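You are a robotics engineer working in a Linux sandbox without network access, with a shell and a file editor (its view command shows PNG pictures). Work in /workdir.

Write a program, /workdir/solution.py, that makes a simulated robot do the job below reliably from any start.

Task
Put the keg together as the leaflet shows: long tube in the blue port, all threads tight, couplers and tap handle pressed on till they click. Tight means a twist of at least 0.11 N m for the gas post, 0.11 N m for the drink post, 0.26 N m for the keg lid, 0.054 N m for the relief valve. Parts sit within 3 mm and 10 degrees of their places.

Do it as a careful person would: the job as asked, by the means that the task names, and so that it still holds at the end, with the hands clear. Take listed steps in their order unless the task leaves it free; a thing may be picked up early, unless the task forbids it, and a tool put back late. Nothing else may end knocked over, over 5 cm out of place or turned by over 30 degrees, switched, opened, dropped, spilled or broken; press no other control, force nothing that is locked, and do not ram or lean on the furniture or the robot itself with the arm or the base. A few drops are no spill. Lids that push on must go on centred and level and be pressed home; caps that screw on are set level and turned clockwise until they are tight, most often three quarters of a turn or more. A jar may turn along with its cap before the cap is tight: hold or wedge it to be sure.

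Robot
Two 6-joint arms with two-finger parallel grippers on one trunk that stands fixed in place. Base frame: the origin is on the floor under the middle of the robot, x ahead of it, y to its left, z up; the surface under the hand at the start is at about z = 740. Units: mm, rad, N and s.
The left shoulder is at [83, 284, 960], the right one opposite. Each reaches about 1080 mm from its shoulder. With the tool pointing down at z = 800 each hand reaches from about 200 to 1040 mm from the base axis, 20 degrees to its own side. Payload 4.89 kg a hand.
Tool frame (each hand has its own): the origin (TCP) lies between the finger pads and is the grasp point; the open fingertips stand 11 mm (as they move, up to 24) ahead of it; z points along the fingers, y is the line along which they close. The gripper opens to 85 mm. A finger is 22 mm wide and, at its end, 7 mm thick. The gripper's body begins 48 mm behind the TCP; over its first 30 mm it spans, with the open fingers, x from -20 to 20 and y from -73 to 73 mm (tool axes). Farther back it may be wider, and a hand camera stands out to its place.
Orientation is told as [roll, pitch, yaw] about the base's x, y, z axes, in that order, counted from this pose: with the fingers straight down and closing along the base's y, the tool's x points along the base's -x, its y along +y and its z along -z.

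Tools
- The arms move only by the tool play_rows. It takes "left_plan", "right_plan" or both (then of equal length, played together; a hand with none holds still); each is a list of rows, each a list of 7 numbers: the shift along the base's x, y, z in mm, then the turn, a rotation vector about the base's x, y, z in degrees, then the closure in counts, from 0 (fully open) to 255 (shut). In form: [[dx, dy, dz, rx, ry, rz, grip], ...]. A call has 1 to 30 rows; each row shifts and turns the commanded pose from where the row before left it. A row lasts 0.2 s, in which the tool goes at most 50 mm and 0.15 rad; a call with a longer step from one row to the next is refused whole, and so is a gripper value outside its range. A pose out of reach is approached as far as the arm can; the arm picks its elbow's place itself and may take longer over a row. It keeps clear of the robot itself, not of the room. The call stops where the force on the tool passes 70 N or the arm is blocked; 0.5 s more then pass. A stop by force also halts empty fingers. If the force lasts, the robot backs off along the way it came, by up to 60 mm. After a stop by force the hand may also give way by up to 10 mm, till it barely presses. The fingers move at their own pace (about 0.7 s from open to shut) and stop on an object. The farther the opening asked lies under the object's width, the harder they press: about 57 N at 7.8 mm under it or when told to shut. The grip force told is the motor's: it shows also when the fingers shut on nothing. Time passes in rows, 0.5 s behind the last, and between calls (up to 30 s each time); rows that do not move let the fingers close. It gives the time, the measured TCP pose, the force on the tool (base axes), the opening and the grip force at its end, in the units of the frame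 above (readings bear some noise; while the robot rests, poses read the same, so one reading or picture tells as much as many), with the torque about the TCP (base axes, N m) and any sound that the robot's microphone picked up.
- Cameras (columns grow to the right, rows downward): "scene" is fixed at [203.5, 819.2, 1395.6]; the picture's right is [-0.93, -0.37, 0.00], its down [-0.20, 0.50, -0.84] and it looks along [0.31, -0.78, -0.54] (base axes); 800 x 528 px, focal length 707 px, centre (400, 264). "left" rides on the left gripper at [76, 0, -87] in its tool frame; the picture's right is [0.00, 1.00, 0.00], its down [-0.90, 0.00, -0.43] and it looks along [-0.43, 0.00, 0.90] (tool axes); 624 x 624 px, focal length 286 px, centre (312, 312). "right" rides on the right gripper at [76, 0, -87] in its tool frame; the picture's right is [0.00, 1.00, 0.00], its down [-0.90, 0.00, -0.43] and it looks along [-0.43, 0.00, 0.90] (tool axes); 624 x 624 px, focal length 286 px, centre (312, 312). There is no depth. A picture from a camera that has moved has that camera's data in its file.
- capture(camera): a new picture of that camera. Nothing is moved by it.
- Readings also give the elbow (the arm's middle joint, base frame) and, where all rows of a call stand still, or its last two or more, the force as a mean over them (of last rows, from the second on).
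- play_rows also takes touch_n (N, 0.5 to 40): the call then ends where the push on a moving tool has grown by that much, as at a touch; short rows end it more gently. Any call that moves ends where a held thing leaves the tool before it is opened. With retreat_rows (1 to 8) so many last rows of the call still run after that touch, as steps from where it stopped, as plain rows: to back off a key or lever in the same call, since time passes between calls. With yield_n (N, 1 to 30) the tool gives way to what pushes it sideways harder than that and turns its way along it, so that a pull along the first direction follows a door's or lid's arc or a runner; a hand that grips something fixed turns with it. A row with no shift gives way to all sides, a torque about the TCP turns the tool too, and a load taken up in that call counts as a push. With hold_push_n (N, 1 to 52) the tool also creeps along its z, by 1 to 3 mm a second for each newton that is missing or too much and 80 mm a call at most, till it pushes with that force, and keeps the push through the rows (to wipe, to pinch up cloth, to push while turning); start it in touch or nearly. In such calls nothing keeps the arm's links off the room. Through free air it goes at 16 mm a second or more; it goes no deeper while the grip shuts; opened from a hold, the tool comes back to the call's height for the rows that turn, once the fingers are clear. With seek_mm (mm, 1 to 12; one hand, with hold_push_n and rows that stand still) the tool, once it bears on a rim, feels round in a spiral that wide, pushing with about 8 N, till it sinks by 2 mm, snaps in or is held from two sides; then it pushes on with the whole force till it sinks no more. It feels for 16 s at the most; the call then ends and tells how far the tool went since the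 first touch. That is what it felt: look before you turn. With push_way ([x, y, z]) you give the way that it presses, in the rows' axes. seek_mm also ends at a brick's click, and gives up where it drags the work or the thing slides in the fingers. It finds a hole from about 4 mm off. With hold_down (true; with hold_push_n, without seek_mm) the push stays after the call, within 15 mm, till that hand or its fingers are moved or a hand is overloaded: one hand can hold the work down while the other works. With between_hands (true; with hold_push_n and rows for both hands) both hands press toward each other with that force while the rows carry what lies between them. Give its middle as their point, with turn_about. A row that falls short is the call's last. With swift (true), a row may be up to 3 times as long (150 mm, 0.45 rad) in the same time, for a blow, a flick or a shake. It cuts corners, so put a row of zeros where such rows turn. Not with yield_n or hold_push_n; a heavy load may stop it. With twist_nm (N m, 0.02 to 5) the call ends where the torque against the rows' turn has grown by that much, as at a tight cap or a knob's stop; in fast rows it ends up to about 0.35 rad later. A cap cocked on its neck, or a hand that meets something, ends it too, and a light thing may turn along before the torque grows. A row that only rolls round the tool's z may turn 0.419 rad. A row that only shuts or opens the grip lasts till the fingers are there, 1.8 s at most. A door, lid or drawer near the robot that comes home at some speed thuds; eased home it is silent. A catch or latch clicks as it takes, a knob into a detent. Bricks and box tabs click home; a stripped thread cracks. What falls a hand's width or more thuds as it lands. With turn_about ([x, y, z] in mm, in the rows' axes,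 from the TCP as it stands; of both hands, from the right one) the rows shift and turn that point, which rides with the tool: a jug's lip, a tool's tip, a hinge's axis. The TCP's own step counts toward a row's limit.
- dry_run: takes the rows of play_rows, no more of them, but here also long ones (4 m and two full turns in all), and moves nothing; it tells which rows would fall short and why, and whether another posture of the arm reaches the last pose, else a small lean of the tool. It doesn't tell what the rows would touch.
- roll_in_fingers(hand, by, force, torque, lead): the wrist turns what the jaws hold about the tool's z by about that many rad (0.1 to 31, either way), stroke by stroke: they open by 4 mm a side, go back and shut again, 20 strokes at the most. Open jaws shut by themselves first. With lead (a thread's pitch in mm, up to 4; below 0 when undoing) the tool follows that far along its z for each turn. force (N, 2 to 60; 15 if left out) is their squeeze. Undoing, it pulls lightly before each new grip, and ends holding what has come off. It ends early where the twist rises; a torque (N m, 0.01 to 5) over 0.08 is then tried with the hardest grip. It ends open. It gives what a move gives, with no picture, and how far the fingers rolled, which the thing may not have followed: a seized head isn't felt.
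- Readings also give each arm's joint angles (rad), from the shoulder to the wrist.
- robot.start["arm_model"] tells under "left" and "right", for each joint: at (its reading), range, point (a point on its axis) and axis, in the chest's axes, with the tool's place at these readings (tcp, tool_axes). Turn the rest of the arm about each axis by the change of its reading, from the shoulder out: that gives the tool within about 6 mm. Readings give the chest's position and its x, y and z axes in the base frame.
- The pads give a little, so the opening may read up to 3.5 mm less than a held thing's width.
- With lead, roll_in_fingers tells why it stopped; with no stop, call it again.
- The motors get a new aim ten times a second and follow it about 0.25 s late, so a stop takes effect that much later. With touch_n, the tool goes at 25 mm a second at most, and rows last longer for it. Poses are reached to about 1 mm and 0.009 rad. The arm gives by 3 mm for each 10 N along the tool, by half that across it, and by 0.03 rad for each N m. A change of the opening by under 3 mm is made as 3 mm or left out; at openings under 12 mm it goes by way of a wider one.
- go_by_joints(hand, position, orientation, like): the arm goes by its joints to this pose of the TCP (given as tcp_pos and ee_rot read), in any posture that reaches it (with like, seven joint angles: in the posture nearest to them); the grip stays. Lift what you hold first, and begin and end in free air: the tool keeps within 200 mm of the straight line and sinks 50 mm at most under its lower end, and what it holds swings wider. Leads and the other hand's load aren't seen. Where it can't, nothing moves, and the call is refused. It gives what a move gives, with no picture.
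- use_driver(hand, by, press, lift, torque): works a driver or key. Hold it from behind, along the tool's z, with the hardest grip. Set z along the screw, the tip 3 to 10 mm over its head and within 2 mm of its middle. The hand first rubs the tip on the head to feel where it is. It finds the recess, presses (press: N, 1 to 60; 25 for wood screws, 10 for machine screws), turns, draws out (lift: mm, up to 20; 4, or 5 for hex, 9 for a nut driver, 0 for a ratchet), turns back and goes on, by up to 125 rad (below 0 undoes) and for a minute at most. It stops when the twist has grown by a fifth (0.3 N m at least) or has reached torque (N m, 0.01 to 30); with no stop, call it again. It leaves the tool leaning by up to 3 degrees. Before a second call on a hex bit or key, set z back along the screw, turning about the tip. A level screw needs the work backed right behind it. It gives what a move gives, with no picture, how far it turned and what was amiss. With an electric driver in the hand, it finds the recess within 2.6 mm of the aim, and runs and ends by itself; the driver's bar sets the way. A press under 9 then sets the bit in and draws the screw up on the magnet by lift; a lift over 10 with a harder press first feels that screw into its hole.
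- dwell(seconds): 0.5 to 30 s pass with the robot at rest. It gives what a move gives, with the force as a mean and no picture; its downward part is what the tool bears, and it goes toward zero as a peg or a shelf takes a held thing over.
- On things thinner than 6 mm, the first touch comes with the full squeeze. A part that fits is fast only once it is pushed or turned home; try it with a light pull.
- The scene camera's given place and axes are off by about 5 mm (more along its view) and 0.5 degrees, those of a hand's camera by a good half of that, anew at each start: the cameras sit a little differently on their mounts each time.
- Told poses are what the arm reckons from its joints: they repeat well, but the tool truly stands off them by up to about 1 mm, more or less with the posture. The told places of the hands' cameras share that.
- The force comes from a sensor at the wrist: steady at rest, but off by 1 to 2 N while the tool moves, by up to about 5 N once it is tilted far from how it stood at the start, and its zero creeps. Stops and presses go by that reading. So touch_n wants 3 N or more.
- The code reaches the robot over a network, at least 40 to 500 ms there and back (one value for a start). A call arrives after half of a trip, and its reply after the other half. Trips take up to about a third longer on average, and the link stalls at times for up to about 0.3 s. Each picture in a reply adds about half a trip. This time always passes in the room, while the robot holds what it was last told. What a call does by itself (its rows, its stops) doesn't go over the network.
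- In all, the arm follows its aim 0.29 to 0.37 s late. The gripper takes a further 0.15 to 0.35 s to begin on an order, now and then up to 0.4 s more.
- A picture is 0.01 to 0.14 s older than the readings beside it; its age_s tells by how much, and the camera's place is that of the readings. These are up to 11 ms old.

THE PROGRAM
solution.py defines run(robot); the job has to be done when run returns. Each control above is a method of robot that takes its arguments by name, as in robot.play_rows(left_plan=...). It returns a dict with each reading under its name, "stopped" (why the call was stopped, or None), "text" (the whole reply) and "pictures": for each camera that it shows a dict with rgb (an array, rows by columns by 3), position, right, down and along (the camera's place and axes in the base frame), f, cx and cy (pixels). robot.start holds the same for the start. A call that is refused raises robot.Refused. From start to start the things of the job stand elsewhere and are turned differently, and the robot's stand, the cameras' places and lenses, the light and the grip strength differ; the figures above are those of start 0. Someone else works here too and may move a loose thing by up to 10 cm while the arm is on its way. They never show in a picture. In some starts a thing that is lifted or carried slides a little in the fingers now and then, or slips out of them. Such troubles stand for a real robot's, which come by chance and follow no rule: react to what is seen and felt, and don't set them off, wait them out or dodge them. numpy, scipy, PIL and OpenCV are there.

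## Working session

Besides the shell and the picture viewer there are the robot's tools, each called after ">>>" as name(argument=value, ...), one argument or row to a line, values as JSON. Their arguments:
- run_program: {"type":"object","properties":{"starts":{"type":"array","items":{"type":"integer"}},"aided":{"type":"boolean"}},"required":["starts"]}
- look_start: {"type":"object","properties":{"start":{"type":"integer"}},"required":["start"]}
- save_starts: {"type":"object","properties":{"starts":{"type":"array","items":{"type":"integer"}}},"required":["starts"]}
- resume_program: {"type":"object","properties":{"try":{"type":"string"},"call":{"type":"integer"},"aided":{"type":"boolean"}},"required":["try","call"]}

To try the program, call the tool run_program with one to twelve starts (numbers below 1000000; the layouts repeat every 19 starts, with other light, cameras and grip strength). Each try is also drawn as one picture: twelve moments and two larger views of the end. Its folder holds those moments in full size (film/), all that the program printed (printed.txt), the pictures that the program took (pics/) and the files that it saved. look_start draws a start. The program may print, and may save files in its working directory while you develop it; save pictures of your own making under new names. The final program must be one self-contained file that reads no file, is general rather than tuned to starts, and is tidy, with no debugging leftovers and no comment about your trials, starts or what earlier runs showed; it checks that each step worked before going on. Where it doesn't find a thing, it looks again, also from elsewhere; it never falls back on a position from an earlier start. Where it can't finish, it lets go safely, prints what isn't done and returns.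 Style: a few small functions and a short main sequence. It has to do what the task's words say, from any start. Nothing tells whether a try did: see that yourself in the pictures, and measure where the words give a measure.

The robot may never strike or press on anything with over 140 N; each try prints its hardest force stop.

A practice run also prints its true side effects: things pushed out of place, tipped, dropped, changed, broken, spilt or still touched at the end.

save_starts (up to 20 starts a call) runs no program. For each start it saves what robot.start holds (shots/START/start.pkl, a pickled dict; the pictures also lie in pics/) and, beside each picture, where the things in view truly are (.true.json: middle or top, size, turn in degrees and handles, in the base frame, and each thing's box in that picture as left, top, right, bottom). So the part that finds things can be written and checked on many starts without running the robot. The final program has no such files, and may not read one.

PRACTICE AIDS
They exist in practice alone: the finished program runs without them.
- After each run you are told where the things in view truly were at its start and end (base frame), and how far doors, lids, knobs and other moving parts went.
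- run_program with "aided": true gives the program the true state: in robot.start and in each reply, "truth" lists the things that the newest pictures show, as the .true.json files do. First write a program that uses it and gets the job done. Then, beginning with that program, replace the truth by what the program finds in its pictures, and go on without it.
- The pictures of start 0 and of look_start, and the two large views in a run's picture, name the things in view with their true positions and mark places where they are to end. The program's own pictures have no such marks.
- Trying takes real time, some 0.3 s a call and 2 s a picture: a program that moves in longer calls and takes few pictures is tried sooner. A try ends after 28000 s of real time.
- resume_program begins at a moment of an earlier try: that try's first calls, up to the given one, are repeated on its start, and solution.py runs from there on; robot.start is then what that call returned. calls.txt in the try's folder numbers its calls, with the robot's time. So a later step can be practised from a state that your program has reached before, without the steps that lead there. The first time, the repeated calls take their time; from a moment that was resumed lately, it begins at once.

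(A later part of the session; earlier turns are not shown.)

View /workdir/view/a.png

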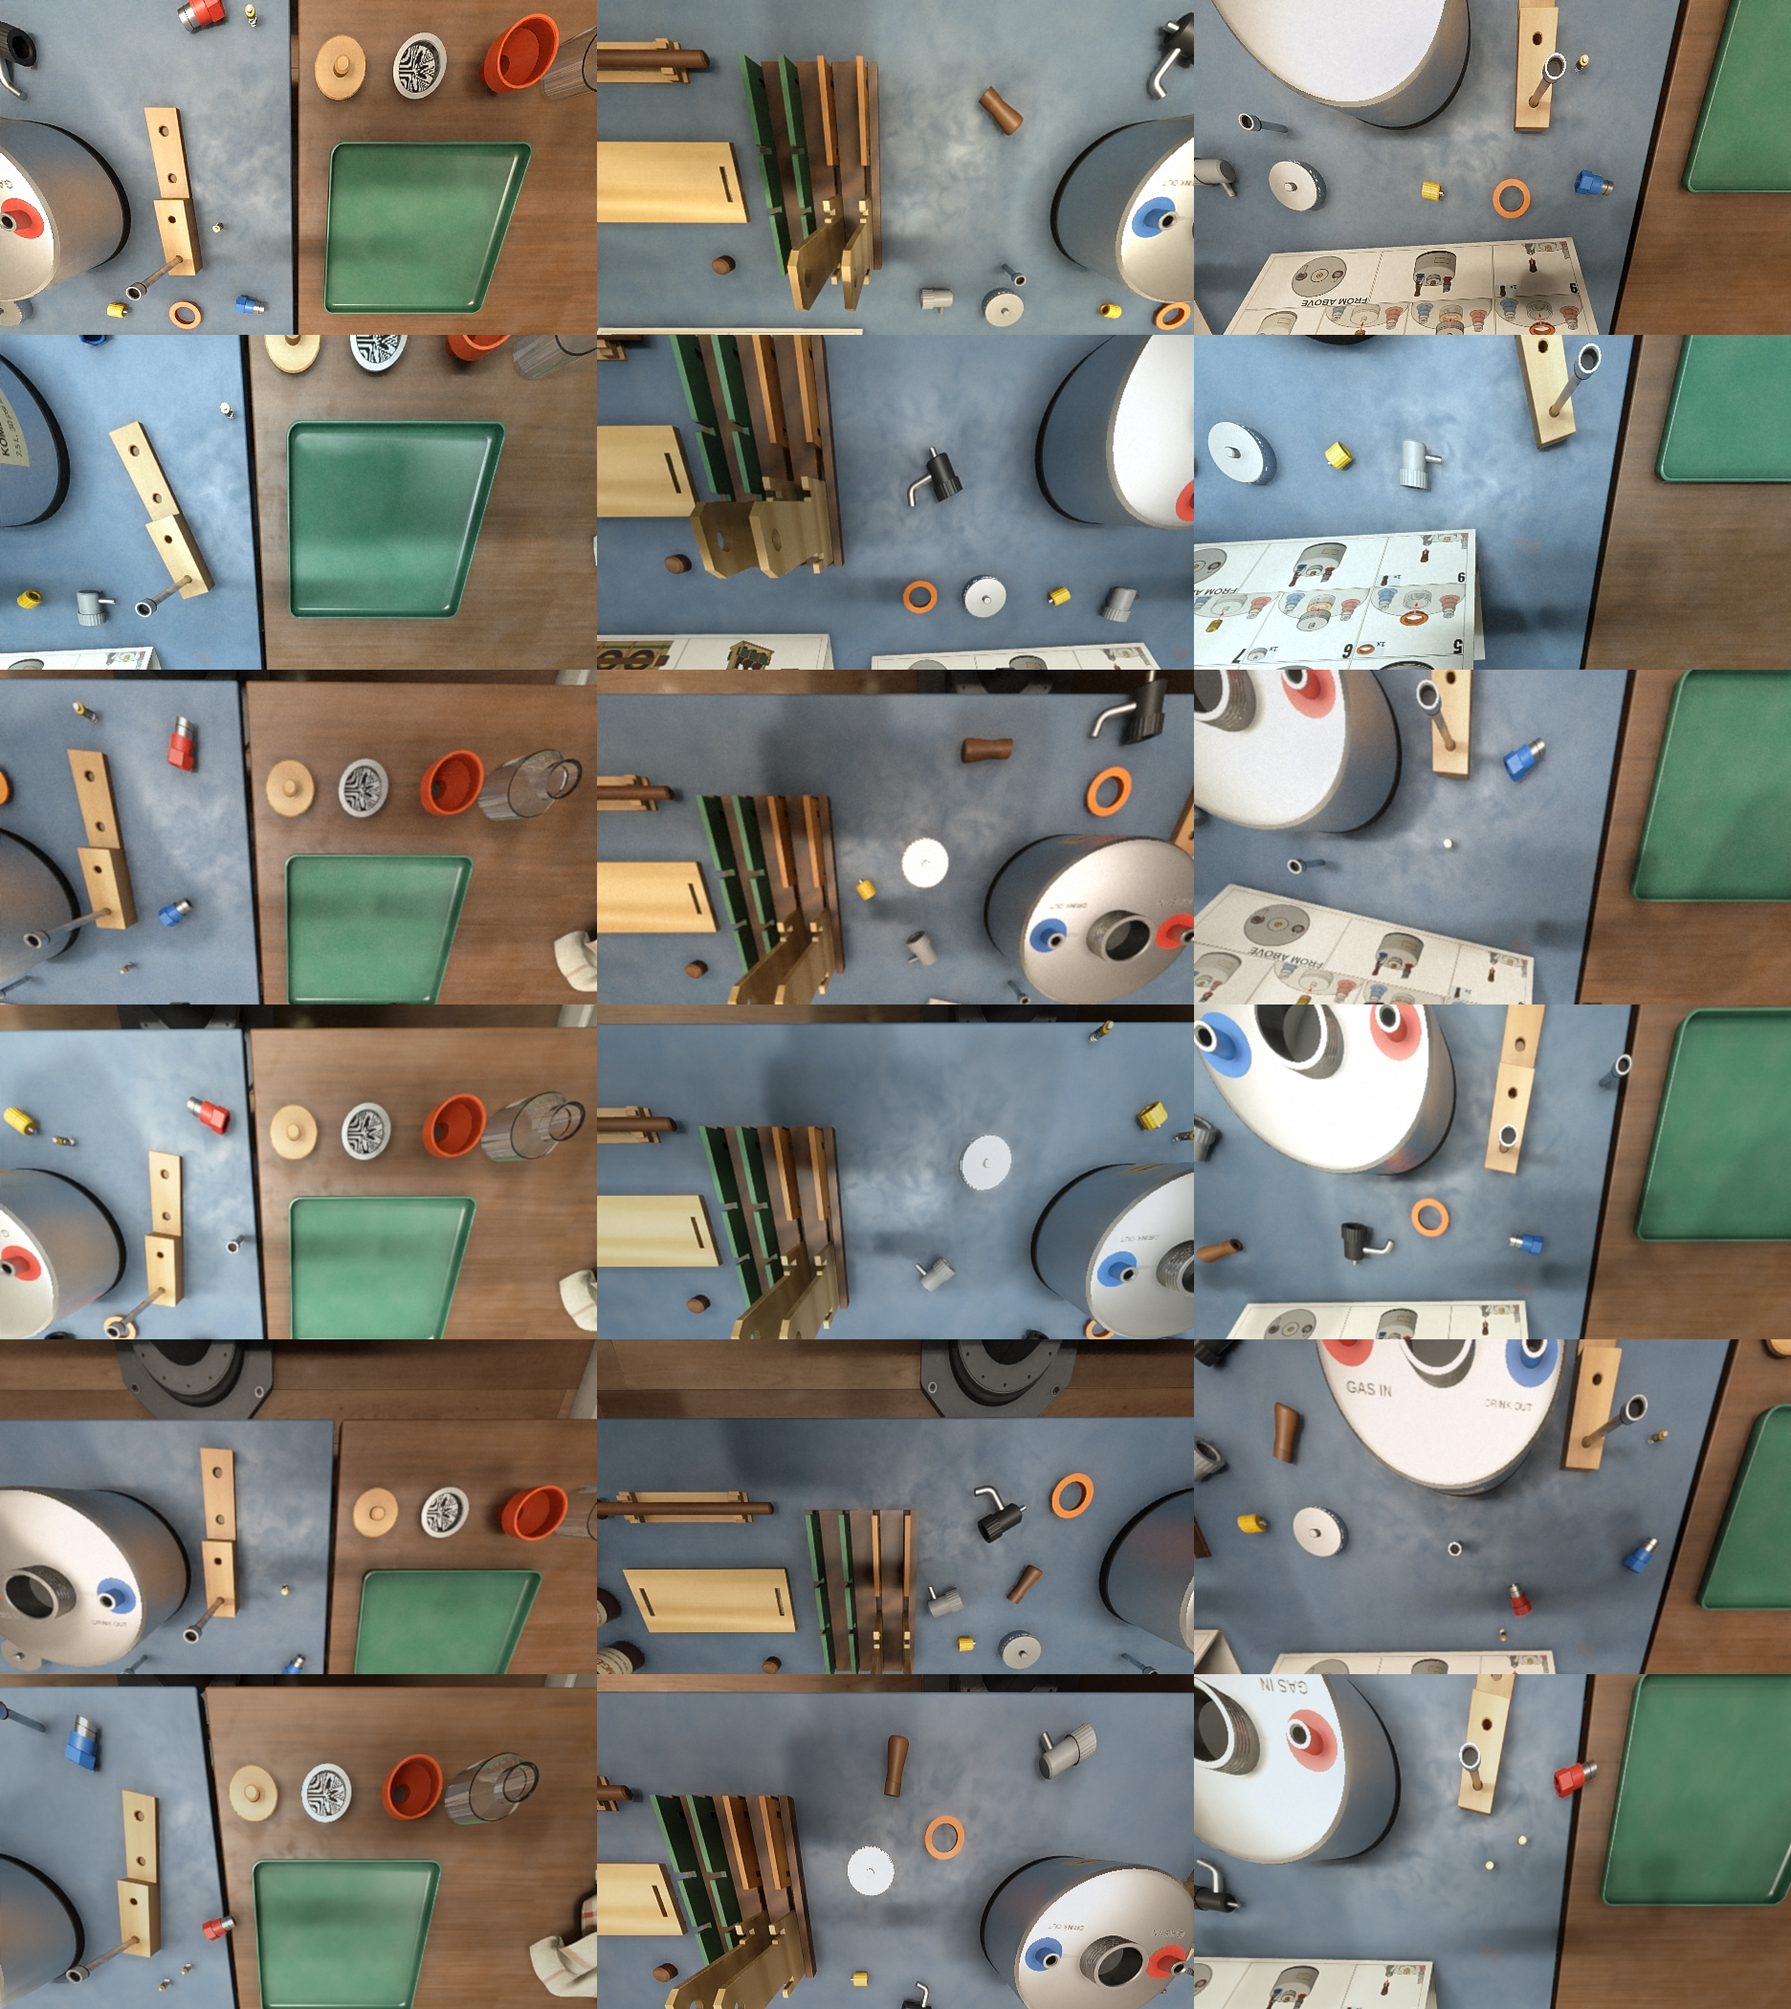

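>>> run_program(
  starts=[26,27,28,31,33,34,35,36],
  aided=true,
)

```text
start 26: the program ran to its end; ended at 134 s after 83 calls; force stops 0; side effects: none; picture: runs/009_start26/film.png
truly, at the start (base frame, mm): small keg middle [504.0, 20.0, 813.0], turned -89.0 degrees; short gas tube middle [359.0, 8.0, 769.0], turned 96.0 degrees; sprung poppet middle [371.0, 120.0, 753.0], turned 141.0 degrees; long dip tube middle [566.0, 212.0, 813.0], turned -70.0 degrees; sprung poppet middle [495.0, -106.0, 753.0], turned -45.0 degrees; neck gasket middle [563.0, -186.0, 745.0], turned -175.0 degrees; gas post middle [657.0, 153.0, 751.0], turned -77.0 degrees; gas coupler middle [341.0, -261.0, 753.0], turned 32.0 degrees; drink post middle [680.0, 14.0, 751.0], turned 140.0 degrees; tap coupler middle [387.0, -152.0, 750.0], turned -163.0 degrees; keg lid middle [702.0, -62.0, 755.0], turned -115.0 degrees; relief valve middle [315.0, -179.0, 750.0], turned -24.0 degrees; tap handle middle [319.0, 151.0, 750.0], turned 174.0 degrees; end panel middle [550.0, -336.0, 844.0], turned -90.0 degrees; end panel middle [550.0, -372.0, 844.0], turned -90.0 degrees; tube rack middle [497.0, 187.0, 757.0], turned -70.0 degrees
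truly, at the end (base frame, mm): small keg middle [504.0, 20.0, 813.0], turned -89.0 degrees; short gas tube middle [359.0, 8.0, 769.0], turned 96.0 degrees; sprung poppet middle [371.0, 120.0, 753.0], turned 141.0 degrees; long dip tube middle [566.0, 212.0, 813.0], turned -70.0 degrees; sprung poppet middle [495.0, -106.0, 753.0], turned -45.0 degrees; neck gasket middle [563.0, -186.0, 745.0], turned -175.0 degrees; gas post middle [657.0, 153.0, 751.0], turned -77.0 degrees; gas coupler middle [341.0, -261.0, 753.0], turned 32.0 degrees; drink post middle [680.0, 14.0, 751.0], turned 140.0 degrees; tap coupler middle [387.0, -152.0, 750.0], turned -163.0 degrees; keg lid middle [702.0, -62.0, 755.0], turned -115.0 degrees; relief valve middle [315.0, -179.0, 750.0], turned -24.0 degrees; tap handle middle [319.0, 151.0, 750.0], turned 174.0 degrees; end panel middle [550.0, -372.0, 844.0], turned -90.0 degrees; end panel middle [550.0, -336.0, 844.0], turned -90.0 degrees; side slat middle [490.0, -408.0, 771.0], turned 0.0 degrees

start 27: the program ran to its end; ended at 136 s after 83 calls; force stops 0; side effects: none; picture: runs/009_start27/film.png
truly, at the start (base frame, mm): small keg middle [417.0, -15.0, 813.0], turned -82.0 degrees; short gas tube middle [544.0, 92.0, 769.0], turned -18.0 degrees; sprung poppet middle [328.0, 232.0, 753.0], turned 74.0 degrees; long dip tube middle [481.0, 130.0, 813.0], turned -92.0 degrees; sprung poppet middle [284.0, 8.0, 753.0], turned 8.0 degrees; neck gasket middle [435.0, -188.0, 745.0], turned 101.0 degrees; gas post middle [261.0, 240.0, 751.0], turned 34.0 degrees; gas coupler middle [344.0, -192.0, 753.0], turned -26.0 degrees; drink post middle [473.0, 217.0, 751.0], turned 85.0 degrees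; tap coupler middle [238.0, -70.0, 750.0], turned -50.0 degrees; keg lid middle [237.0, 117.0, 755.0], turned 153.0 degrees; relief valve middle [262.0, -142.0, 750.0], turned 104.0 degrees; tap handle middle [248.0, 17.0, 750.0], turned 171.0 degrees; end panel middle [450.0, -336.0, 844.0], turned -90.0 degrees; end panel middle [450.0, -372.0, 844.0], turned -90.0 degrees; keg leaflet middle [740.0, -13.0, 873.0], turned -96.0 degrees
truly, at the end (base frame, mm): small keg middle [417.0, -15.0, 813.0], turned -82.0 degrees; short gas tube middle [544.0, 92.0, 769.0], turned -18.0 degrees; sprung poppet middle [328.0, 232.0, 753.0], turned 74.0 degrees; sprung poppet middle [284.0, 8.0, 753.0], turned 8.0 degrees; neck gasket middle [435.0, -188.0, 745.0], turned 101.0 degrees; gas post middle [261.0, 240.0, 751.0], turned 34.0 degrees; gas coupler middle [344.0, -192.0, 753.0], turned -26.0 degrees; drink post middle [473.0, 217.0, 751.0], turned 85.0 degrees; tap coupler middle [238.0, -70.0, 750.0], turned -50.0 degrees; keg lid middle [237.0, 117.0, 755.0], turned 153.0 degrees; relief valve middle [262.0, -142.0, 750.0], turned 104.0 degrees; tap handle middle [248.0, 17.0, 750.0], turned 171.0 degrees; end panel middle [450.0, -372.0, 844.0], turned -90.0 degrees; end panel middle [450.0, -336.0, 844.0], turned -90.0 degrees; side slat middle [390.0, -408.0, 771.0], turned 0.0 degrees; side slat middle [390.0, -444.0, 771.0], turned 0.0 degrees

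start 28: the program ran to its end; ended at 115 s after 83 calls; force stops 0; side effects: none; picture: runs/009_start28/film.png
truly, at the start (base frame, mm): small keg middle [455.0, -45.0, 813.0], turned -90.0 degrees; short gas tube middle [662.0, 93.0, 769.0], turned 23.0 degrees; sprung poppet middle [290.0, 142.0, 753.0], turned 39.0 degrees; long dip tube middle [514.0, 134.0, 813.0], turned -97.0 degrees; sprung poppet middle [343.0, 67.0, 753.0], turned -23.0 degrees; neck gasket middle [486.0, -277.0, 745.0], turned 74.0 degrees; gas post middle [328.0, 7.0, 751.0], turned -29.0 degrees; gas coupler middle [581.0, -334.0, 753.0], turned -164.0 degrees; drink post middle [270.0, 91.0, 751.0], turned 165.0 degrees; tap coupler middle [623.0, -63.0, 750.0], turned 60.0 degrees; keg lid middle [255.0, -313.0, 755.0], turned -104.0 degrees; relief valve middle [344.0, -169.0, 750.0], turned 5.0 degrees; tap handle middle [409.0, -284.0, 750.0], turned 173.0 degrees; end panel middle [500.0, -422.0, 844.0], turned -90.0 degrees; end panel middle [500.0, -386.0, 844.0], turned -90.0 degrees; carrier leaflet middle [754.0, -615.0, 873.0], turned -90.0 degrees
truly, at the end (base frame, mm): small keg middle [455.0, -45.0, 813.0], turned -90.0 degrees; short gas tube middle [662.0, 93.0, 769.0], turned 23.0 degrees; sprung poppet middle [290.0, 142.0, 753.0], turned 39.0 degrees; long dip tube middle [514.0, 134.0, 813.0], turned -97.0 degrees; sprung poppet middle [343.0, 67.0, 753.0], turned -23.0 degrees; neck gasket middle [486.0, -277.0, 745.0], turned 74.0 degrees; gas post middle [328.0, 7.0, 751.0], turned -29.0 degrees; gas coupler middle [581.0, -334.0, 753.0], turned -164.0 degrees; drink post middle [270.0, 91.0, 751.0], turned 165.0 degrees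; tap coupler middle [623.0, -63.0, 750.0], turned 60.0 degrees; keg lid middle [255.0, -313.0, 755.0], turned -104.0 degrees; relief valve middle [344.0, -169.0, 750.0], turned 5.0 degrees; tap handle middle [409.0, -284.0, 750.0], turned 173.0 degrees; end panel middle [500.0, -422.0, 844.0], turned -90.0 degrees; end panel middle [500.0, -386.0, 844.0], turned -90.0 degrees; side slat middle [440.0, -458.0, 771.0], turned 0.0 degrees

start 31: the program ran to its end; ended at 117 s after 81 calls; force stops 0; side effects: none; picture: runs/009_start31/film.png
truly, at the start (base frame, mm): small keg middle [477.0, 23.0, 813.0], turned -87.0 degrees; short gas tube middle [347.0, -1.0, 769.0], turned -101.0 degrees; sprung poppet middle [274.0, -169.0, 753.0], turned -3.0 degrees; long dip tube middle [523.0, 150.0, 813.0], turned -90.0 degrees; sprung poppet middle [455.0, 239.0, 753.0], turned -170.0 degrees; neck gasket middle [368.0, -117.0, 745.0], turned 102.0 degrees; gas post middle [610.0, 119.0, 751.0], turned 107.0 degrees; gas coupler middle [499.0, -178.0, 753.0], turned 1.0 degrees; drink post middle [291.0, -48.0, 751.0], turned 176.0 degrees; tap coupler middle [607.0, -131.0, 750.0], turned -131.0 degrees; keg lid middle [398.0, -197.0, 755.0], turned 8.0 degrees; relief valve middle [628.0, -15.0, 750.0], turned -79.0 degrees; tap handle middle [290.0, 23.0, 750.0], turned 116.0 degrees; end panel middle [500.0, -336.0, 844.0], turned -90.0 degrees; tube rack middle [450.0, 150.0, 757.0], turned -90.0 degrees; end panel middle [500.0, -372.0, 844.0], turned -90.0 degrees
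truly, at the end (base frame, mm): small keg middle [477.0, 23.0, 813.0], turned -87.0 degrees; short gas tube middle [347.0, -1.0, 769.0], turned -101.0 degrees; sprung poppet middle [274.0, -169.0, 753.0], turned -3.0 degrees; long dip tube middle [523.0, 150.0, 813.0], turned -90.0 degrees; sprung poppet middle [455.0, 239.0, 753.0], turned -170.0 degrees; neck gasket middle [368.0, -117.0, 745.0], turned 102.0 degrees; gas post middle [610.0, 119.0, 751.0], turned 107.0 degrees; gas coupler middle [499.0, -178.0, 753.0], turned 1.0 degrees; drink post middle [291.0, -48.0, 751.0], turned 176.0 degrees; tap coupler middle [607.0, -131.0, 750.0], turned -131.0 degrees; keg lid middle [398.0, -197.0, 755.0], turned 8.0 degrees; relief valve middle [628.0, -15.0, 750.0], turned -79.0 degrees; tap handle middle [290.0, 23.0, 750.0], turned 116.0 degrees; end panel middle [500.0, -372.0, 844.0], turned -90.0 degrees; end panel middle [500.0, -336.0, 844.0], turned -90.0 degrees; side slat middle [440.0, -408.0, 771.0], turned 0.0 degrees

start 33: the program ran to its end; ended at 132 s after 83 calls; force stops 0; side effects: none; picture: runs/009_start33/film.png
truly, at the start (base frame, mm): small keg middle [441.0, -11.0, 813.0], turned -87.0 degrees; short gas tube middle [548.0, 242.0, 769.0], turned -48.0 degrees; sprung poppet middle [314.0, -6.0, 753.0], turned 75.0 degrees; long dip tube middle [505.0, 147.0, 813.0], turned -102.0 degrees; sprung poppet middle [583.0, 231.0, 753.0], turned 91.0 degrees; neck gasket middle [577.0, -136.0, 745.0], turned 96.0 degrees; gas post middle [481.0, 249.0, 751.0], turned 16.0 degrees; gas coupler middle [460.0, -159.0, 753.0], turned 156.0 degrees; drink post middle [574.0, 157.0, 751.0], turned -14.0 degrees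; tap coupler middle [484.0, -269.0, 750.0], turned -63.0 degrees; keg lid middle [291.0, -80.0, 755.0], turned -147.0 degrees; relief valve middle [651.0, -225.0, 750.0], turned 52.0 degrees; tap handle middle [396.0, -220.0, 750.0], turned -72.0 degrees; tube rack middle [434.0, 162.0, 757.0], turned -102.0 degrees; end panel middle [500.0, -336.0, 844.0], turned -90.0 degrees; end panel middle [500.0, -372.0, 844.0], turned -90.0 degrees
truly, at the end (base frame, mm): small keg middle [441.0, -11.0, 813.0], turned -87.0 degrees; short gas tube middle [548.0, 242.0, 769.0], turned -48.0 degrees; long dip tube middle [505.0, 147.0, 813.0], turned -102.0 degrees; sprung poppet middle [583.0, 231.0, 753.0], turned 91.0 degrees; neck gasket middle [577.0, -136.0, 745.0], turned 96.0 degrees; gas post middle [481.0, 249.0, 751.0], turned 16.0 degrees; gas coupler middle [460.0, -159.0, 753.0], turned 156.0 degrees; drink post middle [574.0, 157.0, 751.0], turned -14.0 degrees; tap coupler middle [484.0, -269.0, 750.0], turned -63.0 degrees; keg lid middle [291.0, -80.0, 755.0], turned -147.0 degrees; relief valve middle [651.0, -225.0, 750.0], turned 52.0 degrees; tap handle middle [396.0, -220.0, 750.0], turned -72.0 degrees; end panel middle [500.0, -372.0, 844.0], turned -90.0 degrees; end panel middle [500.0, -336.0, 844.0], turned -90.0 degrees; side slat middle [440.0, -408.0, 771.0], turned 0.0 degrees; side slat middle [440.0, -444.0, 771.0], turned 0.0 degrees

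start 34: the program ran to its end; ended at 116 s after 83 calls; force stops 0; side effects: none; picture: runs/009_start34/film.png
truly, at the start (base frame, mm): small keg middle [568.0, 8.0, 813.0], turned -92.0 degrees; short gas tube middle [437.0, 131.0, 769.0], turned -138.0 degrees; sprung poppet middle [365.0, -66.0, 753.0], turned 74.0 degrees; long dip tube middle [675.0, 167.0, 813.0], turned -82.0 degrees; sprung poppet middle [438.0, 170.0, 753.0], turned 161.0 degrees; neck gasket middle [422.0, 48.0, 745.0], turned -177.0 degrees; gas post middle [396.0, 216.0, 751.0], turned -43.0 degrees; gas coupler middle [402.0, -269.0, 753.0], turned -18.0 degrees; drink post middle [727.0, 64.0, 751.0], turned -100.0 degrees; tap coupler middle [579.0, -151.0, 750.0], turned -132.0 degrees; keg lid middle [403.0, -146.0, 755.0], turned -46.0 degrees; relief valve middle [482.0, -222.0, 750.0], turned -77.0 degrees; tap handle middle [692.0, -117.0, 750.0], turned 98.0 degrees; tube rack middle [603.0, 157.0, 757.0], turned -82.0 degrees; end panel middle [600.0, -336.0, 844.0], turned -90.0 degrees; end panel middle [600.0, -372.0, 844.0], turned -90.0 degrees
truly, at the end (base frame, mm): small keg middle [568.0, 8.0, 813.0], turned -92.0 degrees; sprung poppet middle [365.0, -66.0, 753.0], turned 74.0 degrees; long dip tube middle [675.0, 167.0, 813.0], turned -82.0 degrees; neck gasket middle [422.0, 48.0, 745.0], turned -177.0 degrees; gas coupler middle [402.0, -269.0, 753.0], turned -18.0 degrees; drink post middle [727.0, 64.0, 751.0], turned -100.0 degrees; tap coupler middle [579.0, -151.0, 750.0], turned -132.0 degrees; keg lid middle [403.0, -146.0, 755.0], turned -46.0 degrees; relief valve middle [482.0, -222.0, 750.0], turned -77.0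 degrees; tap handle middle [692.0, -117.0, 750.0], turned 98.0 degrees; end panel middle [600.0, -372.0, 844.0], turned -90.0 degrees; end panel middle [600.0, -336.0, 844.0], turned -90.0 degrees; short divider middle [478.0, -372.0, 771.0], turned -90.0 degrees; short divider middle [478.0, -336.0, 771.0], turned -90.0 degrees; side slat middle [540.0, -408.0, 771.0], turned 0.0 degrees; side slat middle [540.0, -444.0, 771.0], turned 0.0 degrees

start 35: the program ran to its end; ended at 135 s after 83 calls; force stops 0; side effects: none; picture: runs/009_start35/film.png
truly, at the start (base frame, mm): small keg middle [405.0, -45.0, 813.0], turned -90.0 degrees; short gas tube middle [242.0, 139.0, 769.0], turned -96.0 degrees; sprung poppet middle [252.0, -97.0, 753.0], turned 158.0 degrees; long dip tube middle [449.0, 109.0, 813.0], turned -91.0 degrees; sprung poppet middle [280.0, -51.0, 753.0], turned -169.0 degrees; neck gasket middle [599.0, -203.0, 745.0], turned 113.0 degrees; gas post middle [484.0, 178.0, 751.0], turned 53.0 degrees; gas coupler middle [575.0, -101.0, 753.0], turned 171.0 degrees; drink post middle [323.0, 187.0, 751.0], turned -58.0 degrees; tap coupler middle [230.0, 17.0, 750.0], turned -120.0 degrees; keg lid middle [446.0, -298.0, 755.0], turned 9.0 degrees; relief valve middle [253.0, -293.0, 750.0], turned 157.0 degrees; tap handle middle [320.0, -234.0, 750.0], turned -11.0 degrees; end panel middle [450.0, -386.0, 844.0], turned -90.0 degrees; tube rack middle [376.0, 110.0, 757.0], turned -91.0 degrees; end panel middle [450.0, -422.0, 844.0], turned -90.0 degrees
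truly, at the end (base frame, mm): small keg middle [405.0, -45.0, 813.0], turned -90.0 degrees; short gas tube middle [242.0, 139.0, 769.0], turned -96.0 degrees; sprung poppet middle [252.0, -97.0, 753.0], turned 158.0 degrees; long dip tube middle [449.0, 109.0, 813.0], turned -91.0 degrees; sprung poppet middle [280.0, -51.0, 753.0], turned -169.0 degrees; neck gasket middle [599.0, -203.0, 745.0], turned 113.0 degrees; gas post middle [484.0, 178.0, 751.0], turned 53.0 degrees; gas coupler middle [575.0, -101.0, 753.0], turned 171.0 degrees; drink post middle [323.0, 187.0, 751.0], turned -58.0 degrees; tap coupler middle [230.0, 17.0, 750.0], turned -120.0 degrees; keg lid middle [446.0, -298.0, 755.0], turned 9.0 degrees; relief valve middle [253.0, -293.0, 750.0], turned 157.0 degrees; tap handle middle [320.0, -234.0, 750.0], turned -11.0 degrees; end panel middle [450.0, -422.0, 844.0], turned -90.0 degrees; end panel middle [450.0, -386.0, 844.0], turned -90.0 degrees; side slat middle [390.0, -458.0, 771.0], turned 0.0 degrees

start 36: the program ran to its end; ended at 128 s after 83 calls; force stops 0; side effects: none; picture: runs/009_start36/film.png
truly, at the start (base frame, mm): small keg middle [365.0, 77.0, 813.0], turned -101.0 degrees; short gas tube middle [281.0, 290.0, 769.0], turned 143.0 degrees; sprung poppet middle [213.0, 30.0, 753.0], turned -28.0 degrees; long dip tube middle [506.0, 286.0, 813.0], turned -89.0 degrees; sprung poppet middle [293.0, -51.0, 753.0], turned 160.0 degrees; neck gasket middle [554.0, 185.0, 745.0], turned 63.0 degrees; gas post middle [225.0, 127.0, 751.0], turned 5.0 degrees; gas coupler middle [409.0, -169.0, 753.0], turned 180.0 degrees; drink post middle [245.0, 234.0, 751.0], turned -61.0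 degrees; tap coupler middle [542.0, -13.0, 750.0], turned -15.0 degrees; keg lid middle [554.0, -115.0, 755.0], turned -35.0 degrees; relief valve middle [560.0, 92.0, 750.0], turned -157.0 degrees; tap handle middle [373.0, -109.0, 750.0], turned 176.0 degrees; end panel middle [450.0, -236.0, 844.0], turned -90.0 degrees; end panel middle [450.0, -272.0, 844.0], turned -90.0 degrees; tube rack middle [433.0, 284.0, 757.0], turned -89.0 degrees
truly, at the end (base frame, mm): small keg middle [365.0, 77.0, 813.0], turned -101.0 degrees; sprung poppet middle [213.0, 30.0, 753.0], turned -28.0 degrees; long dip tube middle [506.0, 286.0, 813.0], turned -89.0 degrees; sprung poppet middle [293.0, -51.0, 753.0], turned 160.0 degrees; neck gasket middle [554.0, 185.0, 745.0], turned 63.0 degrees; gas post middle [225.0, 127.0, 751.0], turned 5.0 degrees; gas coupler middle [409.0, -169.0, 753.0], turned 180.0 degrees; tap coupler middle [542.0, -13.0, 750.0], turned -15.0 degrees; keg lid middle [554.0, -115.0, 755.0], turned -35.0 degrees; relief valve middle [560.0, 92.0, 750.0], turned -157.0 degrees; tap handle middle [373.0, -109.0, 750.0], turned 176.0 degrees; end panel middle [450.0, -272.0, 844.0], turned -90.0 degrees; end panel middle [450.0, -236.0, 844.0], turned -90.0 degrees; side slat middle [390.0, -344.0, 771.0], turned 0.0 degrees; handle knob middle [500.0, -445.0, 750.0], turned -90.0 degrees; side slat middle [390.0, -308.0, 771.0], turned 0.0 degrees
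```

```bash
cd /workdir && ls -la . src dev runs shots | head -120 && cat src/a_geom.py src/b_fit.py src/c_parts.py
```

```text
.:
total 44
drwxr-xr-x  9 agent agent 4096 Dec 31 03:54 .
drwxr-xr-x 22 root  root  4096 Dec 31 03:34 ..
drwxr-xr-x  2 agent agent 4096 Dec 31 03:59 dev
drwxr-xr-x  2 agent agent 4096 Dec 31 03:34 pics
drwxr-xr-x 22 agent agent 4096 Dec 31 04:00 runs
drwxr-xr-x 21 agent agent 4096 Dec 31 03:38 shots
-rw-r--r--  1 agent agent 5334 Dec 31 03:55 solution.py
drwxr-xr-x  2 agent agent 4096 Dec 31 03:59 src
drwxr-xr-x  3 agent agent 4096 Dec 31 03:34 start0
drwxr-xr-x  2 agent agent 4096 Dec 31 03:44 view

dev:
total 52
drwxr-xr-x 2 agent agent 4096 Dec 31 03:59 .
drwxr-xr-x 9 agent agent 4096 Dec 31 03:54 ..
-rw-r--r-- 1 agent agent 3710 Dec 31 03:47 base.py
-rw-r--r-- 1 agent agent 1308 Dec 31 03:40 base0.py
-rw-r--r-- 1 agent agent  795 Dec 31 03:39 lay.py
-rw-r--r-- 1 agent agent  741 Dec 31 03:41 mont.py
-rw-r--r-- 1 agent agent 1145 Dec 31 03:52 ortho.py
-rw-r--r-- 1 agent agent 1142 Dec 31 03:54 t1.py
-rw-r--r-- 1 agent agent 2347 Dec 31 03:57 t2.py
-rw-r--r-- 1 agent agent 1719 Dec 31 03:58 t3.py
-rw-r--r-- 1 agent agent 1625 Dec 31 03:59 t4.py
-rw-r--r-- 1 agent agent  188 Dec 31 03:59 t5.py
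-rw-r--r-- 1 agent agent 1016 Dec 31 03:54 util.py

runs:
total 88
drwxr-xr-x 22 agent agent 4096 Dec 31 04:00 .
drwxr-xr-x  9 agent agent 4096 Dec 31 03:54 ..
drwxr-xr-x  3 agent agent 4096 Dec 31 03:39 002_start4
drwxr-xr-x  4 agent agent 4096 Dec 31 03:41 003_start9
drwxr-xr-x  4 agent agent 4096 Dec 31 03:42 004_start9
drwxr-xr-x  4 agent agent 4096 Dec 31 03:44 005_start9
drwxr-xr-x  4 agent agent 4096 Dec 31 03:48 006_start0
drwxr-xr-x  4 agent agent 4096 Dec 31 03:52 007_start13
drwxr-xr-x  4 agent agent 4096 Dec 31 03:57 008_start0
drwxr-xr-x  4 agent agent 4096 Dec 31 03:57 008_start1
drwxr-xr-x  4 agent agent 4096 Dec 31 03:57 008_start2
drwxr-xr-x  4 agent agent 4096 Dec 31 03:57 008_start3
drwxr-xr-x  4 agent agent 4096 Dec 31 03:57 008_start4
drwxr-xr-x  4 agent agent 4096 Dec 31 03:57 008_start5
drwxr-xr-x  4 agent agent 4096 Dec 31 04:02 009_start26
drwxr-xr-x  4 agent agent 4096 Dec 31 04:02 009_start27
drwxr-xr-x  4 agent agent 4096 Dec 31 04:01 009_start28
drwxr-xr-x  4 agent agent 4096 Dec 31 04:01 009_start31
drwxr-xr-x  4 agent agent 4096 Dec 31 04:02 009_start33
drwxr-xr-x  4 agent agent 4096 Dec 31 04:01 009_start34
drwxr-xr-x  4 agent agent 4096 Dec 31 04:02 009_start35
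drwxr-xr-x  4 agent agent 4096 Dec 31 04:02 009_start36

shots:
total 84
drwxr-xr-x 21 agent agent 4096 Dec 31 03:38 .
drwxr-xr-x  9 agent agent 4096 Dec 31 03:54 ..
drwxr-xr-x  3 agent agent 4096 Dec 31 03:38 0
drwxr-xr-x  3 agent agent 4096 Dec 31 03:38 1
drwxr-xr-x  3 agent agent 4096 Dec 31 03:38 10
drwxr-xr-x  3 agent agent 4096 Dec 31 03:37 11
drwxr-xr-x  3 agent agent 4096 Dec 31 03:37 12
drwxr-xr-x  3 agent agent 4096 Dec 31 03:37 13
drwxr-xr-x  3 agent agent 4096 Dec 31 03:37 14
drwxr-xr-x  3 agent agent 4096 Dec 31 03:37 15
drwxr-xr-x  3 agent agent 4096 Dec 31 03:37 16
drwxr-xr-x  3 agent agent 4096 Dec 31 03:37 17
drwxr-xr-x  3 agent agent 4096 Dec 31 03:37 18
drwxr-xr-x  3 agent agent 4096 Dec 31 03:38 2
drwxr-xr-x  3 agent agent 4096 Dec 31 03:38 3
drwxr-xr-x  3 agent agent 4096 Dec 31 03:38 4
drwxr-xr-x  3 agent agent 4096 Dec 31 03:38 5
drwxr-xr-x  3 agent agent 4096 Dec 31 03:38 6
drwxr-xr-x  3 agent agent 4096 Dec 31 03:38 7
drwxr-xr-x  3 agent agent 4096 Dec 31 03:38 8
drwxr-xr-x  3 agent agent 4096 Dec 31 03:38 9

src:
total 24
drwxr-xr-x 2 agent agent 4096 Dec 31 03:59 .
drwxr-xr-x 9 agent agent 4096 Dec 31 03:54 ..
-rw-r--r-- 1 agent agent 1209 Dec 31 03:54 a_geom.py
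-rw-r--r-- 1 agent agent 6504 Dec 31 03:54 b_fit.py
-rw-r--r-- 1 agent agent 2018 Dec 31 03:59 c_parts.py
"""Assemble the tapped keg with two arms.  Lengths are in mm, forces in N, poses are 4 x 4 matrices."""
import itertools

import cv2
import numpy as np
from scipy import ndimage
from scipy.spatial.transform import Rotation

TABLE = 740.0
X, Y, Z = np.eye(3)
inv = np.linalg.inv
norm = np.linalg.norm


# ---------------------------------------------------------------- poses

def shift(x=0.0, y=0.0, z=0.0):
    pose = np.eye(4)
    pose[:3, 3] = x, y, z
    return pose


def twist(move):
    """The pose that a shift and a rotation vector (six numbers) lead to."""
    pose = shift(*move[:3])
    pose[:3, :3] = cv2.Rodrigues(np.array(move[3:], float))[0]
    return pose


def turn(axis, degrees):
    return twist([0, 0, 0, *(np.radians(degrees) * axis)])


def rotvec(pose):
    return Rotation.from_matrix(pose[:3, :3]).as_rotvec()


def apply(pose, points):
    return np.asarray(points) @ pose[:3, :3].T + pose[:3, 3]


def heading(vector):
    return np.degrees(np.arctan2(vector[1], vector[0]))


def grid(*axes):
    return np.stack(np.meshgrid(*axes, indexing="ij"), -1).reshape(-1, len(axes)).astype(float)


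def tool_down(place, yaw=0.0):
    return shift(*place) @ turn(Z, yaw) @ turn(Y, 180)


# ---------------------------------------------------------------- shapes and how they are fitted to pictures

class Lathe:
    """A turned solid, given by its outline as (radius, height) corners, counter-clockwise."""
    CELL = 0.2

    def __init__(self, outline, pose=np.eye(4), lines=()):
        self.outline, self.pose = np.array(outline, float), pose
        self.circles = [c for c in [*outline, *lines] if c[0] > 0]
        self.low = self.outline[:, 1].min() - 1
        cells = np.round((self.outline - [0, self.low]) / self.CELL).astype(np.int32)
        solid = cv2.fillPoly(np.zeros(cells.max(0)[::-1] + 3, np.uint8), [cells], 1)
        self.core = cv2.erode(solid, np.ones((3, 3))).astype(bool)

    def contains(self, points):
        p = apply(inv(self.pose), points)
        row = np.clip((p[..., 2] - self.low) / self.CELL + 0.5, 0, self.core.shape[0] - 1)
        column = np.minimum(np.hypot(p[..., 0], p[..., 1]) / self.CELL + 0.5, self.core.shape[1] - 1)
        return self.core[row.astype(int), column.astype(int)]

    def edges(self, eye, gap):
        """Points and tangents of the rims, and of the flanks' outlines as seen from the eye."""
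        eye = apply(inv(self.pose), eye)
        points, tangents = [], []
        for r, h in self.circles:
            a = np.linspace(0, 2 * np.pi, int(np.clip(2 * np.pi * r / gap, 12, 90)), endpoint=False)
            points.append(np.c_[r * np.cos(a), r * np.sin(a), h + 0 * a])
            tangents.append(np.c_[-np.sin(a), np.cos(a), 0 * a])
        for (r0, h0), (r1, h1) in zip(self.outline, self.outline[1:]):
            if h1 - h0 < 2:
                continue
            cosine = (r0 + (r1 - r0) / (h1 - h0) * (eye[2] - h0)) / max(np.hypot(*eye[:2]), 1e-6)
            count = int(np.clip((h1 - h0) / gap, 2, 40))
            for side in (-1, 1) if abs(cosine) < 1 else ():
                a = np.arctan2(eye[1], eye[0]) + side * np.arccos(cosine)
                foot, head = (np.array([r * np.cos(a), r * np.sin(a), h]) for r, h in ((r0, h0), (r1, h1)))
                points.append(foot + np.outer((np.arange(count) + 0.5) / count, head - foot))
                tangents.append(np.tile((head - foot) / norm(head - foot), (count, 1)))
        return apply(self.pose, np.vstack(points)), np.vstack(tangents) @ self.pose[:3, :3].T


SIGHT = np.r_[0.6:8:0.8, 9:30:2, 32:110:5]


def visible_edges(shape, eye, gap):
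    points, tangents = (np.vstack(a) for a in zip(*(solid.edges(eye, gap) for solid in shape)))
    rays = (eye - points) / norm(eye - points, axis=1, keepdims=True)
    path = points[:, None] + SIGHT[:, None] * rays[:, None]
    seen = ~np.any([solid.contains(path).any(1) for solid in shape], 0)
    return points[seen], tangents[seen]


class View:
    """One picture of a hand camera.  `camera` is the pose that the robot tells for it."""

    def __init__(self, picture):
        self.rgb = picture["rgb"]
        self.image = cv2.GaussianBlur(self.rgb.astype(np.float32), (0, 0), 0.7)
        self.focal, self.centre = picture["f"], np.array([picture["cx"], picture["cy"]]) - 0.5
        self.camera = shift(*picture["position"])
        axes = np.array([picture["right"], picture["down"], picture["along"]]).T
        self.camera[:3, :3] = Rotation.from_matrix(axes).as_matrix()
        self.usable = np.ones(self.rgb.shape[:2], np.uint8)

    def pixels(self, points):
        """Where points given in the camera's frame fall in the picture."""
        return self.centre + self.focal * points[..., :2] / np.maximum(points[..., 2:], 1.0)


def sample(image, pixels):
    flat = pixels.reshape(-1, pixels.shape[-2], 2).astype(np.float32)
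    values = cv2.remap(image, flat, None, cv2.INTER_LINEAR)
    return values.reshape(pixels.shape[:-1] + image.shape[2:])


def match_edges(view, shape, pose, span):
    """Pair the edges of a shape (posed in the camera's frame) with the picture's edges within `span` pixels."""
    points, tangents = visible_edges(shape, inv(pose)[:3, 3], 2.5 * norm(pose[:3, 3]) / view.focal)
    at = view.pixels(apply(pose, points))
    along = view.pixels(apply(pose, points + 0.1 * tangents)) - at
    along /= norm(along, axis=1, keepdims=True) + 1e-9
    across = along[:, ::-1] * [1, -1]
    steps = np.arange(-span - 1, span + 1.01, 0.5)
    comb = at[:, None, None] + steps[:, None, None] * across[:, None, None] + [[-1], [0], [1]] * along[:, None, None]
    colours = sample(view.image, comb.reshape(len(at), -1, 2)).reshape(len(at), -1, 3, 3).mean(2)
    slope = norm(colours[:, 2:] - colours[:, :-2], axis=2)
    level = colours[:, 2:-2].mean(2) + 25
    before, here, after = slope[:, :-2], slope[:, 1:-1], slope[:, 2:]
    strength = np.where((here >= before) & (here > after), here / (here + 0.12 * level), 0)
    offsets = steps[2:-2] + 0.25 * (before - after) / np.minimum(before - 2 * here + after, -1e-6)
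    merit = strength * np.exp(-(steps[2:-2] / span) ** 2)
    best = np.arange(len(at)), merit.argmax(1)
    offset = np.clip(offsets[best], -span, span)
    keep = sample(view.usable, at[None])[0] > 0
    return points[keep], across[keep], (at + offset[:, None] * across)[keep], strength[best][keep], offset[keep]


def fit(shape, views, place, spread, spans=(6, 4, 3, 2, 1.5), start=None):
    """Find the numbers x for which place(x, view), the shape's pose in each camera's frame, suits the pictures.

    `spread` tells how far each number is expected to lie from zero.  Gives x and the share of edges that agree.
    """
    spread = np.array(spread, float)
    x = np.zeros(len(spread)) if start is None else np.array(start, float)
    for span in spans:
        matches = [match_edges(view, shape, place(x, view), span) for view in views]
        strength = np.concatenate([m[3] for m in matches])

        def misses(x):
            return np.concatenate([((view.pixels(apply(place(x, view), m[0])) - m[2]) * m[1]).sum(1)
                                   for view, m in zip(views, matches)])

        miss = misses(x)
        slopes = np.array([(misses(x + step) - miss) / 1e-3 for step in np.diag(spread * 1e-3)]).T
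        step = np.zeros(len(x))
        for _ in range(4):
            weight = strength ** 2 / (1 + ((miss + slopes @ step) / (0.3 * span)) ** 2)
            step = -np.linalg.solve(slopes.T * weight @ slopes + np.eye(len(x)), slopes.T @ (weight * miss) + x / spread)
        x = x + step * spread
    agree = strength * np.exp(-0.5 * ((miss + slopes @ step) / 0.7) ** 2)
    return x, agree.sum() / (len(agree) + 5)


# ---------------------------------------------------------------- the keg and its parts (z runs up each part from its foot)

def rod(start, end, radius):
    """A round bar between two points of a part's x-z plane."""
    (x0, z0), (x1, z1) = start, end
    length, lean = np.hypot(x1 - x0, z1 - z0), np.degrees(np.arctan2(x1 - x0, z1 - z0))
    return Lathe([(0, 0), (radius, 0), (radius, length), (0, length)], shift(x0, 0, z0) @ turn(Y, lean))


def tube(length):
    head = length - 10
    return [Lathe([(0, 0), (4, 0), (4, head), (7, head), (7, length), (5.3, length), (5.3, head + 2), (0, head + 2)])]


KEG_TOP, PORT_TOP, NECK_TOP, KEG_RADIUS = 125.0, 141.0, 147.0, 88.5
BLUE, RED = 62.1, -62.1                      # the ports' places along the keg's x
KEG = [Lathe([(0, 0), (87, 0), (87, 121), (83.5, KEG_TOP), (23.9, KEG_TOP), (23.9, NECK_TOP), (19.9, NECK_TOP - 1),
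              (19.9, 0.5), (0, 0.5)])]
KEG += [Lathe([(5.4, 100), (7.9, 100), (7.9, PORT_TOP), (5.4, PORT_TOP)], shift(x), [(18, KEG_TOP)]) for x in (BLUE, RED)]
POPPET = [Lathe([(0, 0), (4.3, 0), (4.3, 22.5), (2.5, 22.5), (2.5, 27), (0, 27)], lines=[(4.3, 18.5)])]
POST = [Lathe([(9, 0), (12.4, 0), (12.4, 13), (10.2, 13), (10.2, 26.5), (8, 26.5), (8, 42), (4.5, 42), (4.5, 25), (9, 25)],
              lines=[(8, 34.5)])]
GASKET = [Lathe([(15.7, 0), (19.3, 0), (19.3, 7), (24, 7), (24, 10), (15.7, 10)])]
LID = [Lathe([(25, 0), (28.5, 0), (28.3, 22), (4.8, 22), (4.8, 30), (0, 30), (0, 17), (25, 17)])]
VALVE = [Lathe([(5.8, 0), (10, 0), (10, 20), (2.6, 20), (2.6, 25), (0, 25), (0, 11), (5.8, 11)])]
COUPLER = [(9, 0), (15.4, 0), (15.4, 16), (12.8, 16), (12.8, 42), (10.5, 44)]
GAS_COUPLER = [Lathe(COUPLER + [(0, 44), (0, 18), (9, 18)]), rod((10, 33), (30.5, 33), 3.4)]
TAP_COUPLER = [Lathe(COUPLER + [(3, 44), (3, 55), (0, 55), (0, 18), (9, 18)]),
               rod((10, 30), (37, 30), 4.3), rod((40.5, 27), (47, 12.5), 4.2)]
HANDLE = [Lathe([(4, 0), (8.5, 0), (8.5, 13), (7.4, 21), (11, 49), (8, 52), (0, 52), (0, 12), (4, 12)])]
```

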